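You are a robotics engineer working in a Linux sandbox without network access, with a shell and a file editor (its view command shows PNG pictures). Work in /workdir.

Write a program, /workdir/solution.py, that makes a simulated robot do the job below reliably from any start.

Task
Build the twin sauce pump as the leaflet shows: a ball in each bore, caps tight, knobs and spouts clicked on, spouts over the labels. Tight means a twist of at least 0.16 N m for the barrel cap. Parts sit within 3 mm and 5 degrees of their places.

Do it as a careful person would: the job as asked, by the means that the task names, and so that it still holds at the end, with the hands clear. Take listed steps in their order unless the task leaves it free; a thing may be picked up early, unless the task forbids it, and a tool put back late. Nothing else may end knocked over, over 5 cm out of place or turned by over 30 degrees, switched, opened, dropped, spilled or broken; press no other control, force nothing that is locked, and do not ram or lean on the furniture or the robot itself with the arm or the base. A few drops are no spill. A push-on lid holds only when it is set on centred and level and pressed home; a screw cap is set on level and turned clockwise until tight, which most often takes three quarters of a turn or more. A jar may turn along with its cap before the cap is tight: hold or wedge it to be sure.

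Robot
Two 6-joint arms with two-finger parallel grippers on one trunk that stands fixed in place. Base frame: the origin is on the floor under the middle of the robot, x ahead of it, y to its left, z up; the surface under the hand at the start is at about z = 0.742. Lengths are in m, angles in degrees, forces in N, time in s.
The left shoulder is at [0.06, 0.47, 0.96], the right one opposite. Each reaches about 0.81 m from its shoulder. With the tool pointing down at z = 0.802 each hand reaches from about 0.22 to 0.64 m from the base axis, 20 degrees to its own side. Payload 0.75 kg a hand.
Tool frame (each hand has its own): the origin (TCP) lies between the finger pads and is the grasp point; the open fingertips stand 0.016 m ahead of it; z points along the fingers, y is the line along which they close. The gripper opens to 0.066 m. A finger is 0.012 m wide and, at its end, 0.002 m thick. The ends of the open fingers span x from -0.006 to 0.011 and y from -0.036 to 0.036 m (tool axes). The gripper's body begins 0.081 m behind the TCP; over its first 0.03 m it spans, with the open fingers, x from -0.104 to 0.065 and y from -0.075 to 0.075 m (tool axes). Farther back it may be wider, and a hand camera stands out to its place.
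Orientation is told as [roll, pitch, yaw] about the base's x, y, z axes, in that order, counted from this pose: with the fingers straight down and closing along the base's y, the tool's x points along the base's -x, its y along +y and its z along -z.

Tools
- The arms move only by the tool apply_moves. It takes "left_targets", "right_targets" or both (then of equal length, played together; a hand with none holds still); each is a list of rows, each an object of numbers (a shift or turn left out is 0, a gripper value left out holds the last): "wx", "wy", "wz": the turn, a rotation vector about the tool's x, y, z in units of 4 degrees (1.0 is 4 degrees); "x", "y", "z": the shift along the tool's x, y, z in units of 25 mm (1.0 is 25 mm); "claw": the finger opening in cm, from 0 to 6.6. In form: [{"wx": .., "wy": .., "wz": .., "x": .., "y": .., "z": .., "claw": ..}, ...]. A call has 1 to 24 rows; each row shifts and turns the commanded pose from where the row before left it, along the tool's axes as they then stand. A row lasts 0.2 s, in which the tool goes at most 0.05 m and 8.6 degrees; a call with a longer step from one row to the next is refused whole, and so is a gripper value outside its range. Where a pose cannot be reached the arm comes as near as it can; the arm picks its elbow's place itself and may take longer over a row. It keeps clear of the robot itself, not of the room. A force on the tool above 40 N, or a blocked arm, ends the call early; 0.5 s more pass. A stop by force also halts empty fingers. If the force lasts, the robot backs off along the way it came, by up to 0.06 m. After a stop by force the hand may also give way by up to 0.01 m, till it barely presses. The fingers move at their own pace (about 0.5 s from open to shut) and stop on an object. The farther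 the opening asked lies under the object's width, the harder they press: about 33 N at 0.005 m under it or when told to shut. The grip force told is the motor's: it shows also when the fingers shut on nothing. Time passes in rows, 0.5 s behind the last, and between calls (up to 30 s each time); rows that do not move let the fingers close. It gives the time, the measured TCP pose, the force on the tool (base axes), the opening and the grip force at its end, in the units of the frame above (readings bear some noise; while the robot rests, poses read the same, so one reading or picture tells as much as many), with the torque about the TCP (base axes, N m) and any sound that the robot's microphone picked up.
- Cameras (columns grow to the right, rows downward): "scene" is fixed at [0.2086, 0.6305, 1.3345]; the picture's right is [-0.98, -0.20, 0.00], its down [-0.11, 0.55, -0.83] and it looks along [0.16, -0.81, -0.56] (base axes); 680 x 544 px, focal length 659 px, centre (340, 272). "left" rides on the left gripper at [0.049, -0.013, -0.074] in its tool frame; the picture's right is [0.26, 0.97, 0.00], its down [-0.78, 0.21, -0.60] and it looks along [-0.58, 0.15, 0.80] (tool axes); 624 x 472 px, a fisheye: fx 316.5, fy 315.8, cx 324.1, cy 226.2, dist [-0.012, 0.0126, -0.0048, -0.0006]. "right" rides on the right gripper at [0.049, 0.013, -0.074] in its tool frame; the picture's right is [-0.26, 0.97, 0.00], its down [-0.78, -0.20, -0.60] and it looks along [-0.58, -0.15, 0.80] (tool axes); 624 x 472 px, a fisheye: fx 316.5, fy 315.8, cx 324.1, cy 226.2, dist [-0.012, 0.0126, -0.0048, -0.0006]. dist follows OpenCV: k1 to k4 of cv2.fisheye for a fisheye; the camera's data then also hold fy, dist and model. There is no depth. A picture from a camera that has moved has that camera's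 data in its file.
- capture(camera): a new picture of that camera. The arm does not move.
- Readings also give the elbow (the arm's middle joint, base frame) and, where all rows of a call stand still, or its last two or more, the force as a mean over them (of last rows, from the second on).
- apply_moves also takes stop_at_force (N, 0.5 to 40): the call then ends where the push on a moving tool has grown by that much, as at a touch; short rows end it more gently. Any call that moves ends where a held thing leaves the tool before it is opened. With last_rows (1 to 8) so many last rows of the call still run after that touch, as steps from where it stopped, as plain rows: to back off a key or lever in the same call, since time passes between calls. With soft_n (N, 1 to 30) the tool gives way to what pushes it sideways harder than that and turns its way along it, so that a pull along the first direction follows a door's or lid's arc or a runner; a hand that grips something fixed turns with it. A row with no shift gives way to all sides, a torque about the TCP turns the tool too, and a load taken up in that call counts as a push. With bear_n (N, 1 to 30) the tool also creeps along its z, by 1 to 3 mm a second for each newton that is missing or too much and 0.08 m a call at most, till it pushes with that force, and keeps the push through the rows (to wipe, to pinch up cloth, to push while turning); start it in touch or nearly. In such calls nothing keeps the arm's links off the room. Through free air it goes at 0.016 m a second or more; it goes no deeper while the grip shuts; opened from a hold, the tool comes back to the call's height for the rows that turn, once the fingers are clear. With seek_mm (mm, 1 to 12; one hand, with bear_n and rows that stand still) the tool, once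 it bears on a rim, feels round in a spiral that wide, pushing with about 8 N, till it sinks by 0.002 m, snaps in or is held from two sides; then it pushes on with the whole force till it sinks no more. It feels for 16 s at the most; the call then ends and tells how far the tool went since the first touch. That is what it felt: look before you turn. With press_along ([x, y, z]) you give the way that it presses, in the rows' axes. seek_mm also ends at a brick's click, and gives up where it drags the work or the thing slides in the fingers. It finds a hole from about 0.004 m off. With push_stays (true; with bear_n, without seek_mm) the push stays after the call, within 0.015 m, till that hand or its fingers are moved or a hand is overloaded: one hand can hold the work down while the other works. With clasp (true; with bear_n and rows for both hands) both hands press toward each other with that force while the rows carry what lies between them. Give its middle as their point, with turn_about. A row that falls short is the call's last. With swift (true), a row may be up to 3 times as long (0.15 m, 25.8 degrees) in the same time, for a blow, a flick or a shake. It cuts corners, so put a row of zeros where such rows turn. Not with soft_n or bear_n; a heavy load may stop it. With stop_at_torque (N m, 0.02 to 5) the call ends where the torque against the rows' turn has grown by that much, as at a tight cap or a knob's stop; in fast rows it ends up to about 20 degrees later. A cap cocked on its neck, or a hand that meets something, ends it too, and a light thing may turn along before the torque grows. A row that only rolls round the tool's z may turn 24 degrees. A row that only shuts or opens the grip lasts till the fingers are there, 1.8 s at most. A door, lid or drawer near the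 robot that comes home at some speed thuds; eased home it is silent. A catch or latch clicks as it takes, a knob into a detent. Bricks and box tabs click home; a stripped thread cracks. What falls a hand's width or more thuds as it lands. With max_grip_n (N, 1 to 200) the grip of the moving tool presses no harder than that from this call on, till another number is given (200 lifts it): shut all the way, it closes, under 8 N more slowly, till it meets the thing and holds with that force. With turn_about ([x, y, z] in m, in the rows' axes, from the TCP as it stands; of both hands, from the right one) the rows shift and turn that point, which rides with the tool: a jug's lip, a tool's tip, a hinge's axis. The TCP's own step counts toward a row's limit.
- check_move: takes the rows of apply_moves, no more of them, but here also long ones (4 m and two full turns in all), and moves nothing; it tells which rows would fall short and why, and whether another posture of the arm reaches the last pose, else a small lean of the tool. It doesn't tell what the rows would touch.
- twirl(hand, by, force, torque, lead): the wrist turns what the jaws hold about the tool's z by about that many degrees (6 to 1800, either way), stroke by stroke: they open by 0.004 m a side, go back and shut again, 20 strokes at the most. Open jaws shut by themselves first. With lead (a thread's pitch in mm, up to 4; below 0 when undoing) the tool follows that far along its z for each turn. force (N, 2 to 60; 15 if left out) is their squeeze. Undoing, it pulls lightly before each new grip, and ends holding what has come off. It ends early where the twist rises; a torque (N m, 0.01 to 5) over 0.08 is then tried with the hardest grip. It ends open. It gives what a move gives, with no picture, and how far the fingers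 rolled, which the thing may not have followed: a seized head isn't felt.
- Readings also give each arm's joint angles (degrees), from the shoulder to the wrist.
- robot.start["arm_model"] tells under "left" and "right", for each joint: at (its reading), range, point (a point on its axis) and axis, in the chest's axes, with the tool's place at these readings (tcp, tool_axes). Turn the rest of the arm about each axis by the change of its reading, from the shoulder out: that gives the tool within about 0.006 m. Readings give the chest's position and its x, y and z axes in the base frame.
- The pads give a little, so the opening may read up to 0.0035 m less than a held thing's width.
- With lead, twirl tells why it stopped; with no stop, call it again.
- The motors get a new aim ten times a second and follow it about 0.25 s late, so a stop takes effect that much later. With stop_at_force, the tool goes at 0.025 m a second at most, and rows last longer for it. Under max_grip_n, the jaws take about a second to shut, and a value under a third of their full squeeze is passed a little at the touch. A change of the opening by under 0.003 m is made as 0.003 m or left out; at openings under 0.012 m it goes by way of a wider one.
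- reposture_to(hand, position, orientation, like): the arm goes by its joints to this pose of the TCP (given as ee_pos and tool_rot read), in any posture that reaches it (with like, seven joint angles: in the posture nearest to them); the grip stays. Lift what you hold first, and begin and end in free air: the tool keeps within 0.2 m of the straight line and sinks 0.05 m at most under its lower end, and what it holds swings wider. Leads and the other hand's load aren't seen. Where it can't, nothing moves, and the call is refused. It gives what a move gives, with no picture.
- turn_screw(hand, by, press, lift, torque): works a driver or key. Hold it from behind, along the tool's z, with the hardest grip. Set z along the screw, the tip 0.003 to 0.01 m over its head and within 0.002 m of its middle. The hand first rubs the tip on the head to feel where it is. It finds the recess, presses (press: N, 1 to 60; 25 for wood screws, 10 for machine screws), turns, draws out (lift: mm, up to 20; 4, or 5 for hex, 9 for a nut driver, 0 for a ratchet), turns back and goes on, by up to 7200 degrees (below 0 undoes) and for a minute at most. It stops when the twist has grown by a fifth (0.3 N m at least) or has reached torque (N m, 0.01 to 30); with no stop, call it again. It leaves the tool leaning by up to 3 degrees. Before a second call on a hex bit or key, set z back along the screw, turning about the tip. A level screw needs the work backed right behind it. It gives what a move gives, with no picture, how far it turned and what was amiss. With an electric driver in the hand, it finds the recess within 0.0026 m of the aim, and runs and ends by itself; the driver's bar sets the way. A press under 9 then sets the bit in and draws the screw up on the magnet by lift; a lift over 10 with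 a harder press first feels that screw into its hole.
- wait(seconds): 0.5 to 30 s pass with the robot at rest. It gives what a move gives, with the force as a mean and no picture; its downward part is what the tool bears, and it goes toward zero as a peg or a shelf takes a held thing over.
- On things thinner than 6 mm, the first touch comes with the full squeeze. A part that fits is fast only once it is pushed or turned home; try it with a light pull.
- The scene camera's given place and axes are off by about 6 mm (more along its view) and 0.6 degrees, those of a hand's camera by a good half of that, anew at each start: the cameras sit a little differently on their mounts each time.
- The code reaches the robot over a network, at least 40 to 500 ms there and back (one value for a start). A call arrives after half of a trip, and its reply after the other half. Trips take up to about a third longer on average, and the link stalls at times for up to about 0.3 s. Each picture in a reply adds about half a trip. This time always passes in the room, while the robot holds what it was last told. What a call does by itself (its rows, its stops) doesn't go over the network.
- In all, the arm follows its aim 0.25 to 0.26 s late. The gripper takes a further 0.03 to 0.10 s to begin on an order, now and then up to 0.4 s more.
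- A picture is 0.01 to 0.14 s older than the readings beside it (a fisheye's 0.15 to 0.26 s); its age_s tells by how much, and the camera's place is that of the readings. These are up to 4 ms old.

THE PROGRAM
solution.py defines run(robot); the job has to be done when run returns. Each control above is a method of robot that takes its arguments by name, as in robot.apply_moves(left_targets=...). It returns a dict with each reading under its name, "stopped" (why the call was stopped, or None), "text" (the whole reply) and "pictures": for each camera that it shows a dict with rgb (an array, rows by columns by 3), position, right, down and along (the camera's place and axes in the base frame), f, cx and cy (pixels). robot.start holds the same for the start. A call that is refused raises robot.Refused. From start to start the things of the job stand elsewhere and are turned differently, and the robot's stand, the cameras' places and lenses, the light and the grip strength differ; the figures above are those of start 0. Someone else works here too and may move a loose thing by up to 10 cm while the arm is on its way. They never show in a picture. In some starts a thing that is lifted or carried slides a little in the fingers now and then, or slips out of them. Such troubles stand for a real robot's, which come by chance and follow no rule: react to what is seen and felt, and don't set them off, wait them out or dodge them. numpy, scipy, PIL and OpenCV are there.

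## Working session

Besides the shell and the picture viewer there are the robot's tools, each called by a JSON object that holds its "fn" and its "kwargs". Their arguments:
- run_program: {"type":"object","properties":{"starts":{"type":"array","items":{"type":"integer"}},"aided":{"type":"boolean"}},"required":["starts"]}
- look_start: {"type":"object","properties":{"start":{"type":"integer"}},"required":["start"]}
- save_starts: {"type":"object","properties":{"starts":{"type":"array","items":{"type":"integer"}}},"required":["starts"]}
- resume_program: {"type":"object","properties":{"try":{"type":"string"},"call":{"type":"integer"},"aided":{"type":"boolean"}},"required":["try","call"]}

Start 0 reads:
time_s: 0.0
left_ee_pos: [0.3244, 0.1394, 1.0434]
left_tool_rot: [0.6, 0.6, -0.2]
left_ft_force: [-0.4, -0.8, 0.4]
left_wrist_torque: [0.03, 0.0, -0.01]
left_grip_width: 0.066
left_grasp_force: 0.1
left_joint angles: [51.3, 13.2, 0.0, 76.0, 0.1, 91.7, 51.1]
left_elbow: [0.1389, 0.3709, 1.2388]
right_ee_pos: [0.3207, -0.1477, 1.0613]
right_tool_rot: [-0.5, 0.5, 0.2]
right_ft_force: [0.3, 0.5, -0.3]
right_wrist_torque: [0.02, 0.03, -0.01]
right_grip_width: 0.066
right_grasp_force: 0.1
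right_joint angles: [51.0, 11.5, 0.0, 74.9, 0.1, 94.4, 50.7]
right_elbow: [0.134, -0.378, 1.242]
chest position: [0.0001, -0.0, 0.9598]
chest axes: [[1.0, 0.0, 0.0], [0.0, 1.0, 0.0], [0.0, 0.0, 1.0]]
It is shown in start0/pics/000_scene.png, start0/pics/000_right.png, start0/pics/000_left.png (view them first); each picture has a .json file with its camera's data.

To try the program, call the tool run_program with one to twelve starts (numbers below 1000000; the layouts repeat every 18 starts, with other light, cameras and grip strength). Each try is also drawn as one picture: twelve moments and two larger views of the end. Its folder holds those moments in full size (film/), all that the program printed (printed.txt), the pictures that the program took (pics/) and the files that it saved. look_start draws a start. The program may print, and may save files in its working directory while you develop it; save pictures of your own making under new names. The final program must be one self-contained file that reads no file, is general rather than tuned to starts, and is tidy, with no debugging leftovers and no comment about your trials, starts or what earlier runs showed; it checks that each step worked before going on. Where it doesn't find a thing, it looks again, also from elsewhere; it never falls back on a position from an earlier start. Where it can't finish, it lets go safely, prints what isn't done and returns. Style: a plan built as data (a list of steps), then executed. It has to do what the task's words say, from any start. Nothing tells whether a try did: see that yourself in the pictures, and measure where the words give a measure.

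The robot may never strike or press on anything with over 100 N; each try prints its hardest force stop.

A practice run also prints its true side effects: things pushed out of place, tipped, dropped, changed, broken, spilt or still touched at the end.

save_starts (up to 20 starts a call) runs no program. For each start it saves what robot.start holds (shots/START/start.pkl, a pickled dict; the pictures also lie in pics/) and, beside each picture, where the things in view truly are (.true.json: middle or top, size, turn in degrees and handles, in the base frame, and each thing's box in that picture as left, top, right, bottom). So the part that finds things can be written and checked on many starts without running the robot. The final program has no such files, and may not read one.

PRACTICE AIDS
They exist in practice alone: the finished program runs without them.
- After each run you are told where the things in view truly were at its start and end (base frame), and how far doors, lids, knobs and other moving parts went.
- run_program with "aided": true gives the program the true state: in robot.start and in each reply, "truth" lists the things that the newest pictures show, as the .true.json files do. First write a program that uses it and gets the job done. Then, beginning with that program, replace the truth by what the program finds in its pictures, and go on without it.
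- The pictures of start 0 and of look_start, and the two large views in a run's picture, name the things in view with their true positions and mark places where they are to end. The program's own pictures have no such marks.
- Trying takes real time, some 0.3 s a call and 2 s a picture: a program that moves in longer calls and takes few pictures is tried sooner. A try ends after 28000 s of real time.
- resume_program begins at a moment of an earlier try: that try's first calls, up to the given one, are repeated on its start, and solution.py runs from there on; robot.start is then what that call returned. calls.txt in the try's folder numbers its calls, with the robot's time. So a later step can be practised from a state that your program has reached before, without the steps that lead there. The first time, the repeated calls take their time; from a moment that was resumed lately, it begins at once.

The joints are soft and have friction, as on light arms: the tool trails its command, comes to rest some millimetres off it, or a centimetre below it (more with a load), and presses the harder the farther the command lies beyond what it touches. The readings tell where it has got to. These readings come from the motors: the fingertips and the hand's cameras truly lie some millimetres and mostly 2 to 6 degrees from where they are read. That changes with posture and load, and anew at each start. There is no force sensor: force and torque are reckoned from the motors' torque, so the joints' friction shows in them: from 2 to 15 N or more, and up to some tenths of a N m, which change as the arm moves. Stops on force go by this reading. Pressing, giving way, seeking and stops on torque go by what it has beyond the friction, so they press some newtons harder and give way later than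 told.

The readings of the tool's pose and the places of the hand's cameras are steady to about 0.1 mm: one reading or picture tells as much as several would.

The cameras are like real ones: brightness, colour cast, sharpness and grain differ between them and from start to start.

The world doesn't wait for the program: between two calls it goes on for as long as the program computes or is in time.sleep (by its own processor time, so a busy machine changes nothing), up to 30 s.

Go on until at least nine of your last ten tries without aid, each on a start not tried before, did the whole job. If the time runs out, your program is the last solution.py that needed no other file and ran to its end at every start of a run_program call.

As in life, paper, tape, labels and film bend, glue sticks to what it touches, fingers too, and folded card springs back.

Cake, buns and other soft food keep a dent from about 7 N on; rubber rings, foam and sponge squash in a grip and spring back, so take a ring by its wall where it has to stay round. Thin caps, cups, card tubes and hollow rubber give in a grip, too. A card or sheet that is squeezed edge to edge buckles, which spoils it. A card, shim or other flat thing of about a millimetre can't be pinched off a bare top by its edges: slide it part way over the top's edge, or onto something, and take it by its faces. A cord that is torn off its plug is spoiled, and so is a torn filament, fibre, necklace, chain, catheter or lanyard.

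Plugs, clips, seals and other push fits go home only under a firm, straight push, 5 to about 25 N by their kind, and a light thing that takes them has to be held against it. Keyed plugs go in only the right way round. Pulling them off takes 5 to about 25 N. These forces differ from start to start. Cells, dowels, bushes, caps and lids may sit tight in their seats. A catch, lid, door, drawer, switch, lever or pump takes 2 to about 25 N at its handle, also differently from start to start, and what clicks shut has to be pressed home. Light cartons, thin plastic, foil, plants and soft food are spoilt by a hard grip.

```bash
cd /workdir; ls -laR . | head -50; cat start0/pics/*.json | head -150; nproc; free -g; python3 -V
```

```text
.:
total 16
drwxr-xr-x  4 agent agent 4096 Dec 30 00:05 .
drwxr-xr-x 22 root  root  4096 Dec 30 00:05 ..
drwxr-xr-x  2 agent agent 4096 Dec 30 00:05 pics
drwxr-xr-x  3 agent agent 4096 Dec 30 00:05 start0

./pics:
total 8
drwxr-xr-x 2 agent agent 4096 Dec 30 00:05 .
drwxr-xr-x 4 agent agent 4096 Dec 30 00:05 ..

./start0:
total 12
drwxr-xr-x 3 agent agent 4096 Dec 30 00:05 .
drwxr-xr-x 4 agent agent 4096 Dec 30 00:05 ..
drwxr-xr-x 2 agent agent 4096 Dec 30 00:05 pics

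./start0/pics:
total 1532
drwxr-xr-x 2 agent agent   4096 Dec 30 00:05 .
drwxr-xr-x 3 agent agent   4096 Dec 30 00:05 ..
-rw-r--r-- 1 agent agent    272 Jan  1  1970 000_left.json
-rw-r--r-- 1 agent agent 456890 Jan  1  1970 000_left.png
-rw-r--r-- 1 agent agent    277 Jan  1  1970 000_right.json
-rw-r--r-- 1 agent agent 502380 Jan  1  1970 000_right.png
-rw-r--r-- 1 agent agent    198 Jan  1  1970 000_scene.json
-rw-r--r-- 1 agent agent 584632 Jan  1  1970 000_scene.png
{"position": [0.2754, 0.1255, 1.1179], "right": [-0.2529, 0.9674, 0.0135], "down": [0.7824, 0.1964, 0.591], "along": [0.5691, 0.16, -0.8066], "f": 316.5, "cx": 324.1, "cy": 226.2, "fy": 315.8, "dist": [-0.012, 0.0126, -0.0048, -0.0006], "model": "fisheye", "age_s": 0.228}{"position": [0.2729, -0.1344, 1.1346], "right": [0.2519, 0.9676, -0.0112], "down": [0.782, -0.1968, 0.5914], "along": [0.5701, -0.1578, -0.8063], "f": 316.5, "cx": 324.1, "cy": 226.2, "fy": 315.8, "dist": [-0.012, 0.0126, -0.0048, -0.0006], "model": "fisheye", "age_s": 0.177}{"position": [0.2086, 0.6305, 1.3345], "right": [-0.9805, -0.1966, 0.0], "down": [-0.1101, 0.549, -0.8286], "along": [0.1629, -0.8124, -0.5599], "f": 658.6, "cx": 340.0, "cy": 272.0, "age_s": 0.084}2
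               total        used        free      shared  buff/cache   available
Mem:               3           0           3           0           0           3
Swap:              0           0           0
Python 3.13.15
```

View /workdir/start0/pics/000_scene.png

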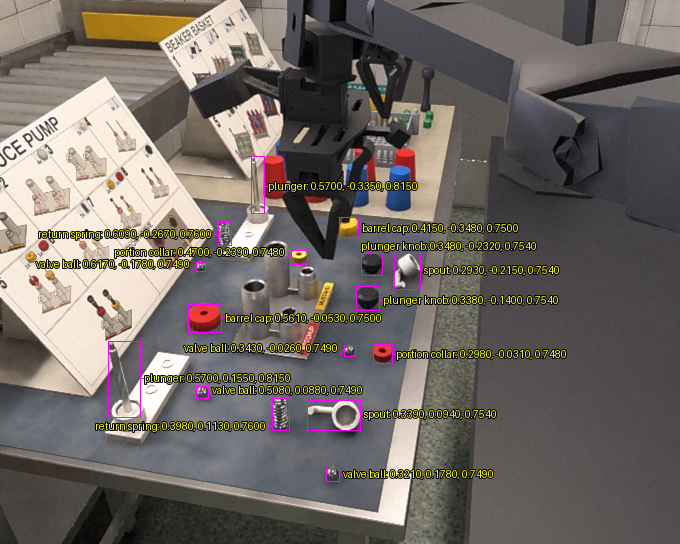

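View /workdir/start0/pics/000_right.png

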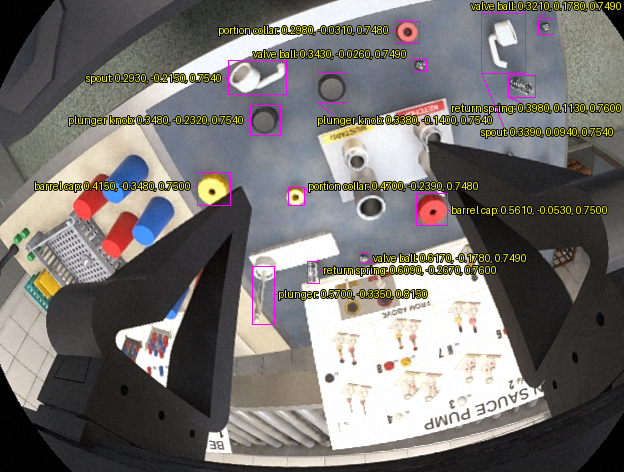

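View /workdir/start0/pics/000_left.png

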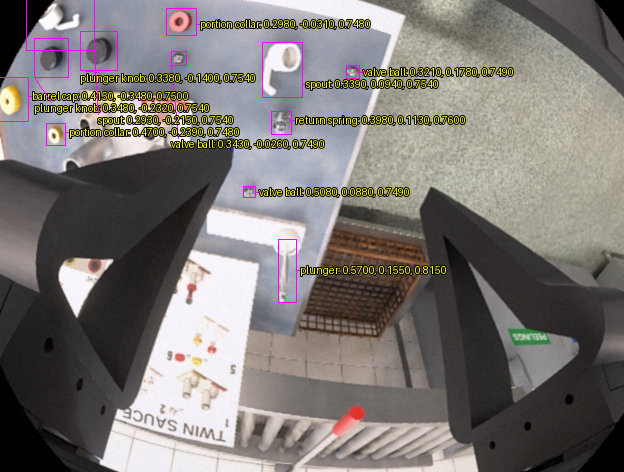

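{"fn": "save_starts", "kwargs": {"starts": [0,1,2,3,4,5,6,7,8,9,10,11,12,13,14,15,16,17]}}

```text
shots/0: start.pkl, pics/000_scene.true.json, pics/000_right.true.json, pics/000_left.true.json
shots/1: start.pkl, pics/000_scene.true.json, pics/000_right.true.json, pics/000_left.true.json
shots/2: start.pkl, pics/000_scene.true.json, pics/000_right.true.json, pics/000_left.true.json
shots/3: start.pkl, pics/000_scene.true.json, pics/000_right.true.json, pics/000_left.true.json
shots/4: start.pkl, pics/000_scene.true.json, pics/000_right.true.json, pics/000_left.true.json
shots/5: start.pkl, pics/000_scene.true.json, pics/000_right.true.json, pics/000_left.true.json
shots/6: start.pkl, pics/000_scene.true.json, pics/000_right.true.json, pics/000_left.true.json
shots/7: start.pkl, pics/000_scene.true.json, pics/000_right.true.json, pics/000_left.true.json
shots/8: start.pkl, pics/000_scene.true.json, pics/000_right.true.json, pics/000_left.true.json
shots/9: start.pkl, pics/000_scene.true.json, pics/000_right.true.json, pics/000_left.true.json
shots/10: start.pkl, pics/000_scene.true.json, pics/000_right.true.json, pics/000_left.true.json
shots/11: start.pkl, pics/000_scene.true.json, pics/000_right.true.json, pics/000_left.true.json
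shots/12: start.pkl, pics/000_scene.true.json, pics/000_right.true.json, pics/000_left.true.json
shots/13: start.pkl, pics/000_scene.true.json, pics/000_right.true.json, pics/000_left.true.json
shots/14: start.pkl, pics/000_scene.true.json, pics/000_right.true.json, pics/000_left.true.json
shots/15: start.pkl, pics/000_scene.true.json, pics/000_right.true.json, pics/000_left.true.json
shots/16: start.pkl, pics/000_scene.true.json, pics/000_right.true.json, pics/000_left.true.json
shots/17: start.pkl, pics/000_scene.true.json, pics/000_right.true.json, pics/000_left.true.json
```

{"fn": "look_start", "kwargs": {"start": 1}}

```text
time_s: 0.0
left_ee_pos: [0.3389, 0.0958, 0.9967]
left_tool_rot: [0.8, 0.7, -0.2]
left_ft_force: [0.0, -1.4, 0.1]
left_wrist_torque: [0.06, 0.02, 0.0]
left_grip_width: 0.066
left_grasp_force: 0.0
left_joint angles: [53.3, 22.7, 0.0, 70.7, 0.1, 87.7, 53.0]
left_elbow: [0.1621, 0.333, 1.2139]
right_ee_pos: [0.3191, -0.1498, 1.0172]
right_tool_rot: [-0.6, 0.6, -0.1]
right_ft_force: [0.5, -0.1, 0.7]
right_wrist_torque: [0.04, -0.02, 0.0]
right_grip_width: 0.066
right_grasp_force: 0.1
right_joint angles: [51.0, 11.0, 0.0, 83.9, 0.1, 85.9, 51.0]
right_elbow: [0.133, -0.3801, 1.243]
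chest position: [0.0001, -0.0001, 0.96]
chest axes: [[1.0, 0.0, 0.0], [0.0, 1.0, 0.0], [0.0, 0.0, 1.0]]
pictures: runs/002_start1/pics/000_scene.png, runs/002_start1/pics/000_right.png, runs/002_start1/pics/000_left.png
```

```bash
cd /workdir; ls -R shots/0; cat shots/0/pics/000_scene.true.json; echo; python3 -c "
import pickle
d=pickle.load(open('shots/0/start.pkl','rb'))
for k,v in d.items():
    if k=='pictures':
        for c,p in v.items(): print(c,{a:(b if a!='rgb' else b.shape) for a,b in p.items()})
    else: print(k,':',v)
"
```

```text
shots/0:
pics
start.pkl

shots/0/pics:
000_left.json
000_left.png
000_left.true.json
000_right.json
000_right.png
000_right.true.json
000_scene.json
000_scene.png
000_scene.true.json
{"time_s": 0.0, "things": [{"name": "valve ball", "centre": [0.321, 0.178, 0.749], "size": [0.015, 0.015, 0.015], "yaw": -19.0, "tilt": 0, "foot_top_z": [0.742, 0.757], "box": [326, 467, 339, 481]}, {"name": "valve ball", "centre": [0.617, -0.178, 0.749], "size": [0.015, 0.015, 0.015], "yaw": 89.0, "tilt": 0, "foot_top_z": [0.742, 0.757], "box": [196, 262, 205, 271]}, {"name": "plunger", "centre": [0.57, 0.155, 0.815], "size": [0.025, 0.025, 0.122], "yaw": 90.0, "tilt": 0, "foot_top_z": [0.754, 0.876], "box": [108, 341, 140, 417]}, {"name": "return spring", "centre": [0.398, 0.113, 0.76], "size": [0.018, 0.018, 0.036], "yaw": 58.0, "tilt": 0, "foot_top_z": [0.742, 0.778], "box": [272, 398, 289, 430]}, {"name": "portion collar", "centre": [0.298, -0.031, 0.748], "size": [0.025, 0.024, 0.012], "yaw": 19.0, "tilt": 0, "foot_top_z": [0.742, 0.754], "box": [373, 344, 392, 363]}, {"name": "valve ball", "centre": [0.508, 0.088, 0.749], "size": [0.015, 0.015, 0.015], "yaw": 154.0, "tilt": 0, "foot_top_z": [0.742, 0.757], "box": [196, 386, 208, 398]}, {"name":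 "valve ball", "centre": [0.343, -0.026, 0.749], "size": [0.015, 0.015, 0.015], "yaw": 22.0, "tilt": 0, "foot_top_z": [0.742, 0.757], "box": [344, 345, 355, 356]}, {"name": "plunger", "centre": [0.57, -0.335, 0.815], "size": [0.025, 0.025, 0.122], "yaw": 90.0, "tilt": 0, "foot_top_z": [0.754, 0.876], "box": [251, 156, 264, 213]}, {"name": "return spring", "centre": [0.609, -0.267, 0.76], "size": [0.018, 0.018, 0.036], "yaw": 130.0, "tilt": 0, "foot_top_z": [0.742, 0.778], "box": [218, 222, 231, 245]}, {"name": "portion collar", "centre": [0.47, -0.239, 0.748], "size": [0.025, 0.024, 0.012], "yaw": 120.0, "tilt": 0, "foot_top_z": [0.742, 0.754], "box": [291, 250, 307, 264]}, {"name": "barrel cap", "centre": [0.561, -0.053, 0.75], "size": [0.046, 0.046, 0.017], "yaw": 80.0, "tilt": 0, "foot_top_z": [0.742, 0.759], "box": [188, 304, 221, 332]}, {"name": "plunger knob", "centre": [0.338, -0.14, 0.754], "size": [0.034, 0.034, 0.025], "yaw": -64.0, "tilt": 0, "foot_top_z": [0.742, 0.767], "box": [356, 286, 379, 310]}, {"name": "spout", "centre": [0.339, 0.094, 0.754], "size": [0.032, 0.062, 0.043], "yaw": -85.0, "tilt": 129, "foot_top_z": [0.726, 0.783], "box": [307, 400, 360, 430]}, {"name": "barrel cap", "centre": [0.415, -0.348, 0.75], "size": [0.046, 0.046, 0.017], "yaw": -5.0, "tilt": 0, "foot_top_z": [0.742, 0.759], "box": [339, 217, 358, 237]}, {"name": "plunger knob", "centre": [0.348, -0.232, 0.754], "size": [0.034, 0.034, 0.025], "yaw": 13.0, "tilt": 0, "foot_top_z": [0.742, 0.767], "box": [361, 253, 382, 275]}, {"name": "spout", "centre": [0.293, -0.215, 0.754], "size": [0.032, 0.062, 0.043], "yaw": 5.0, "tilt": 129, "foot_top_z": [0.726, 0.783], "box": [394, 253, 420, 289]}]}
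stopped : None
text : time_s: 0.0
left_ee_pos: [0.3244, 0.1394, 1.0434]
left_tool_rot: [0.6, 0.6, -0.2]
left_ft_force: [-0.4, -0.8, 0.4]
left_wrist_torque: [0.03, 0.0, -0.01]
left_grip_width: 0.066
left_grasp_force: 0.1
left_joint angles: [51.3, 13.2, 0.0, 76.0, 0.1, 91.7, 51.1]
left_elbow: [0.1389, 0.3709, 1.2388]
right_ee_pos: [0.3207, -0.1477, 1.0613]
right_tool_rot: [-0.5, 0.5, 0.2]
right_ft_force: [0.3, 0.5, -0.3]
right_wrist_torque: [0.02, 0.03, -0.01]
right_grip_width: 0.066
right_grasp_force: 0.1
right_joint angles: [51.0, 11.5, 0.0, 74.9, 0.1, 94.4, 50.7]
right_elbow: [0.134, -0.378, 1.242]
chest position: [0.0001, -0.0, 0.9598]
chest axes: [[1.0, 0.0, 0.0], [0.0, 1.0, 0.0], [0.0, 0.0, 1.0]]
time_s : 0.0
left_ee_pos : [0.3244, 0.1394, 1.0434]
left_tool_rot : [0.6, 0.6, -0.2]
left_ft_force : [-0.4, -0.8, 0.4]
left_wrist_torque : [0.03, 0.0, -0.01]
left_grip_width : 0.066
left_grasp_force : 0.1
left_joint angles : [51.3, 13.2, 0.0, 76.0, 0.1, 91.7, 51.1]
left_elbow : [0.1389, 0.3709, 1.2388]
right_ee_pos : [0.3207, -0.1477, 1.0613]
right_tool_rot : [-0.5, 0.5, 0.2]
right_ft_force : [0.3, 0.5, -0.3]
right_wrist_torque : [0.02, 0.03, -0.01]
right_grip_width : 0.066
right_grasp_force : 0.1
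right_joint angles : [51.0, 11.5, 0.0, 74.9, 0.1, 94.4, 50.7]
right_elbow : [0.134, -0.378, 1.242]
chest position : [0.0001, -0.0, 0.9598]
chest axes : [[1.0, 0.0, 0.0], [0.0, 1.0, 0.0], [0.0, 0.0, 1.0]]
scene {'position': array([0.2086, 0.6305, 1.3345]), 'right': array([-0.9805, -0.1966,  0.    ]), 'down': array([-0.1101,  0.549 , -0.8286]), 'along': array([ 0.1629, -0.8124, -0.5599]), 'f': 658.6, 'cx': 340.0, 'cy': 272.0, 'age_s': 0.084, 'rgb': (544, 680, 3)}
right {'position': array([ 0.2729, -0.1344,  1.1346]), 'right': array([ 0.2519,  0.9676, -0.0112]), 'down': array([ 0.782 , -0.1968,  0.5914]), 'along': array([ 0.5701, -0.1578, -0.8063]), 'f': 316.5, 'cx': 324.1, 'cy': 226.2, 'fy': 315.8, 'dist': array([-0.012 ,  0.0126, -0.0048, -0.0006]), 'model': 'fisheye', 'age_s': 0.177, 'rgb': (472, 624, 3)}
left {'position': array([0.2754, 0.1255, 1.1179]), 'right': array([-0.2529,  0.9674,  0.0135]), 'down': array([0.7824, 0.1964, 0.591 ]), 'along': array([ 0.5691,  0.16  , -0.8066]), 'f': 316.5, 'cx': 324.1, 'cy': 226.2, 'fy': 315.8, 'dist': array([-0.012 ,  0.0126, -0.0048, -0.0006]), 'model': 'fisheye', 'age_s': 0.228, 'rgb': (472, 624, 3)}
arm_model : {'left': {'at': [51.32, 13.17, 0.0, 75.99, 0.08, 91.71, 51.12], 'range': [[-175.0, 175.0], [-104.0, 70.0], [0.0, 0.0], [2.0, 178.0], [-175.0, 175.0], [-105.0, 126.0], [-175.0, 175.0]], 'point': [[0.06, 0.47, -0.048], [0.06, 0.47, 0.0], [0.06, 0.47, 0.0], [0.1389, 0.3714, 0.2785], [0.2639, 0.2153, 0.2815], [0.3264, 0.1372, 0.283], [0.3253, 0.1383, 0.1782]], 'axis': [[0.0, 0.0, -1.0], [0.7807, 0.6249, 0.0], [0.0, 0.0, 0.0], [0.7807, 0.6249, 0.0], [-0.6249, 0.7806, -0.0148], [0.7807, 0.6249, -0.0013], [0.0104, -0.0109, 0.9999]], 'slides': [False, False, False, False, False, False, False], 'tcp': [0.3244, 0.1394, 0.0833], 'tool_axes':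 [[-1.0, 0.0028, 0.0096], [0.0029, 0.9999, 0.0109], [-0.0096, 0.0109, -0.9999]]}, 'right': {'at': [51.0, 11.45, 0.0, 74.94, 0.08, 94.38, 50.71], 'range': [[-175.0, 175.0], [-104.0, 70.0], [0.0, 0.0], [2.0, 178.0], [-175.0, 175.0], [-105.0, 126.0], [-175.0, 175.0]], 'point': [[0.06, -0.47, -0.0481], [0.06, -0.47, 0.0], [0.06, -0.47, 0.0], [0.1342, -0.3783, 0.2822], [0.2598, -0.2232, 0.2948], [0.3226, -0.1457, 0.3011], [0.3216, -0.1467, 0.1964]], 'axis': [[0.0, 0.0, 1.0], [-0.7772, 0.6293, 0.0], [0.0, 0.0, 0.0], [-0.7772, 0.6293, 0.0], [0.628, 0.7756, 0.063], [-0.7772, 0.6292, 0.0013], [-0.0095, -0.0096, -0.9999]], 'slides': [False, False, False, False, False, False, False], 'tcp': [0.3208, -0.1476, 0.1014], 'tool_axes': [[-1.0, -0.0043, 0.0087], [-0.0044, 0.9999, -0.0096], [-0.0087, -0.0096, -0.9999]]}}
```

View /workdir/runs/002_start1/pics/000_scene.png

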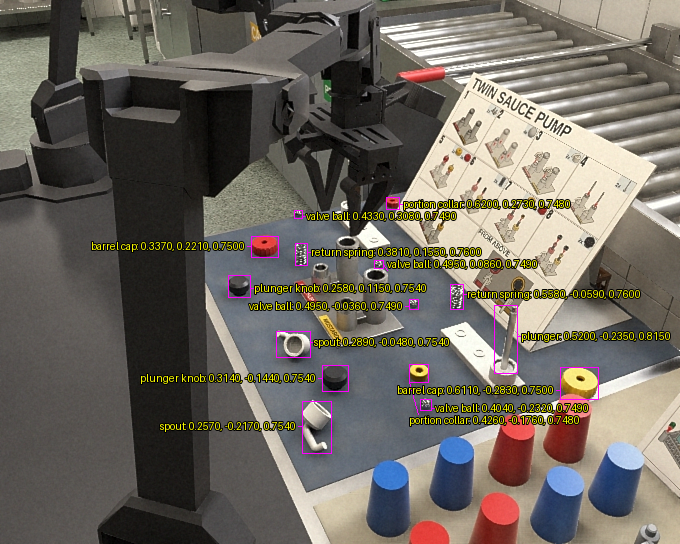

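```bash
cd /workdir; mkdir -p tmp; python3 -c "
import pickle,numpy as np,cv2,json
for cam in ['scene','left','right']:
  for part in range(2):
    ims=[]
    for s in range(part*9,part*9+9):
        d=pickle.load(open(f'shots/{s}/start.pkl','rb'))
        im=d['pictures'][cam]['rgb'][:,:,::-1].copy()
        cv2.putText(im,str(s),(10,30),0,1,(0,255,0),2)
        ims.append(im)
    cv2.imwrite(f'tmp/sheet_{cam}_{part}.png',np.vstack([np.hstack(ims[i*3:i*3+3]) for i in range(3)]))
for s in range(18):
    d=pickle.load(open(f'shots/{s}/start.pkl','rb'))
    p=d['pictures']['scene']
    print(s,d['left_ee_pos'],d['right_ee_pos'],p['position'],p['along'],p['f'],p['rgb'].shape,d['chest position'], d['pictures']['left']['f'],d['pictures']['left']['rgb'].shape)
"
```

```text
0 [0.3244, 0.1394, 1.0434] [0.3207, -0.1477, 1.0613] [0.2086 0.6305 1.3345] [ 0.1629 -0.8124 -0.5599] 658.6 (544, 680, 3) [0.0001, -0.0, 0.9598] 316.5 (472, 624, 3)
1 [0.3389, 0.0958, 0.9967] [0.3191, -0.1498, 1.0172] [ 0.0579 -0.75    1.3747] [ 0.3321  0.7514 -0.5702] 662.6 (544, 680, 3) [0.0001, -0.0001, 0.96] 316.5 (472, 624, 3)
2 [0.4275, 0.2919, 1.0217] [0.3322, -0.1184, 1.0425] [ 0.1675 -0.61    1.405 ] [ 0.2186  0.7316 -0.6458] 747.3 (544, 680, 3) [0.0002, -0.0001, 0.9598] 316.5 (472, 624, 3)
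3 [0.3479, 0.0513, 0.9659] [0.3609, -0.2089, 1.018] [-0.2379 -0.5087  1.3912] [ 0.5615  0.6025 -0.5673] 656.3 (544, 680, 3) [-0.0001, 0.0002, 0.9599] 316.5 (472, 624, 3)
4 [0.351, 0.0121, 0.9649] [0.3381, -0.2458, 1.0851] [0.1472 0.1612 1.7665] [ 0.2082 -0.2178 -0.9535] 708.5 (544, 680, 3) [-0.0, -0.0, 0.9599] 316.5 (472, 624, 3)
5 [0.4276, 0.3316, 0.9971] [0.3473, -0.0563, 0.9663] [0.1157 0.844  1.0611] [ 0.4073 -0.8932 -0.1905] 737.5 (544, 680, 3) [-0.0001, -0.0, 0.9601] 316.5 (472, 624, 3)
6 [0.3487, 0.2296, 1.0622] [0.3455, -0.0667, 0.9661] [0.1532 0.8293 1.1347] [ 0.2355 -0.9067 -0.35  ] 650.5 (544, 680, 3) [0.0002, 0.0, 0.96] 316.5 (472, 624, 3)
7 [0.3463, 0.0612, 0.9662] [0.3699, -0.2576, 1.0849] [ 0.1137 -0.8497  1.4658] [ 0.3877  0.6808 -0.6214] 747.3 (544, 680, 3) [-0.0001, -0.0, 0.9601] 316.5 (472, 624, 3)
8 [0.3254, 0.138, 1.0606] [0.3269, -0.132, 1.0465] [ 0.2322 -0.5677  1.3894] [ 0.235   0.743  -0.6267] 688.7 (544, 680, 3) [-0.0001, -0.0001, 0.96] 316.5 (472, 624, 3)
9 [0.2689, 0.3942, 1.0947] [0.3524, 0.0107, 0.9654] [-0.0757  0.7592  1.3461] [ 0.5117 -0.6174 -0.5976] 747.3 (544, 680, 3) [-0.0, -0.0002, 0.9599] 316.5 (472, 624, 3)
10 [0.3377, 0.1023, 1.0376] [0.3559, -0.2177, 1.0135] [-0.1623 -0.4564  1.9032] [ 0.4672  0.3615 -0.8069] 747.3 (544, 680, 3) [-0.0001, 0.0001, 0.96] 316.5 (472, 624, 3)
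11 [0.2826, 0.0577, 1.0497] [0.4318, -0.2742, 1.016] [ 0.2111 -0.2243  1.7635] [ 0.1557  0.2696 -0.9503] 644.1 (544, 680, 3) [0.0001, 0.0001, 0.96] 316.5 (472, 624, 3)
12 [0.3219, 0.1462, 1.0638] [0.3326, -0.1162, 0.9923] [ 0.2117 -0.625   1.3321] [ 0.2563  0.7984 -0.5448] 705.9 (544, 680, 3) [-0.0, -0.0001, 0.96] 316.5 (472, 624, 3)
13 [0.3632, 0.2065, 1.0219] [0.3414, -0.0851, 0.9666] [0.0879 0.7572 1.2183] [ 0.4005 -0.7962 -0.4535] 628.9 (544, 680, 3) [0.0001, 0.0, 0.9599] 316.5 (472, 624, 3)
14 [0.3715, 0.1896, 0.9909] [0.3227, -0.1426, 1.0469] [ 0.1996 -0.6093  1.4407] [ 0.18    0.7402 -0.6479] 672.7 (544, 680, 3) [-0.0, -0.0001, 0.96] 316.5 (472, 624, 3)
15 [0.3184, 0.2713, 1.0916] [0.3449, -0.0702, 0.9664] [0.0414 0.738  1.3176] [ 0.4342 -0.6998 -0.5673] 747.3 (544, 680, 3) [-0.0001, 0.0002, 0.9601] 316.5 (472, 624, 3)
16 [0.3737, 0.282, 1.0075] [0.3448, -0.0718, 1.0163] [0.1786 0.0457 1.7494] [ 0.1268 -0.0106 -0.9919] 580.6 (544, 680, 3) [-0.0, 0.0002, 0.9599] 316.5 (472, 624, 3)
17 [0.3326, 0.1182, 0.9947] [0.3674, -0.1974, 0.9926] [0.2119 0.1182 1.7273] [ 0.145  -0.154  -0.9774] 590.9 (544, 680, 3) [0.0, -0.0001, 0.96] 316.5 (472, 624, 3)
```

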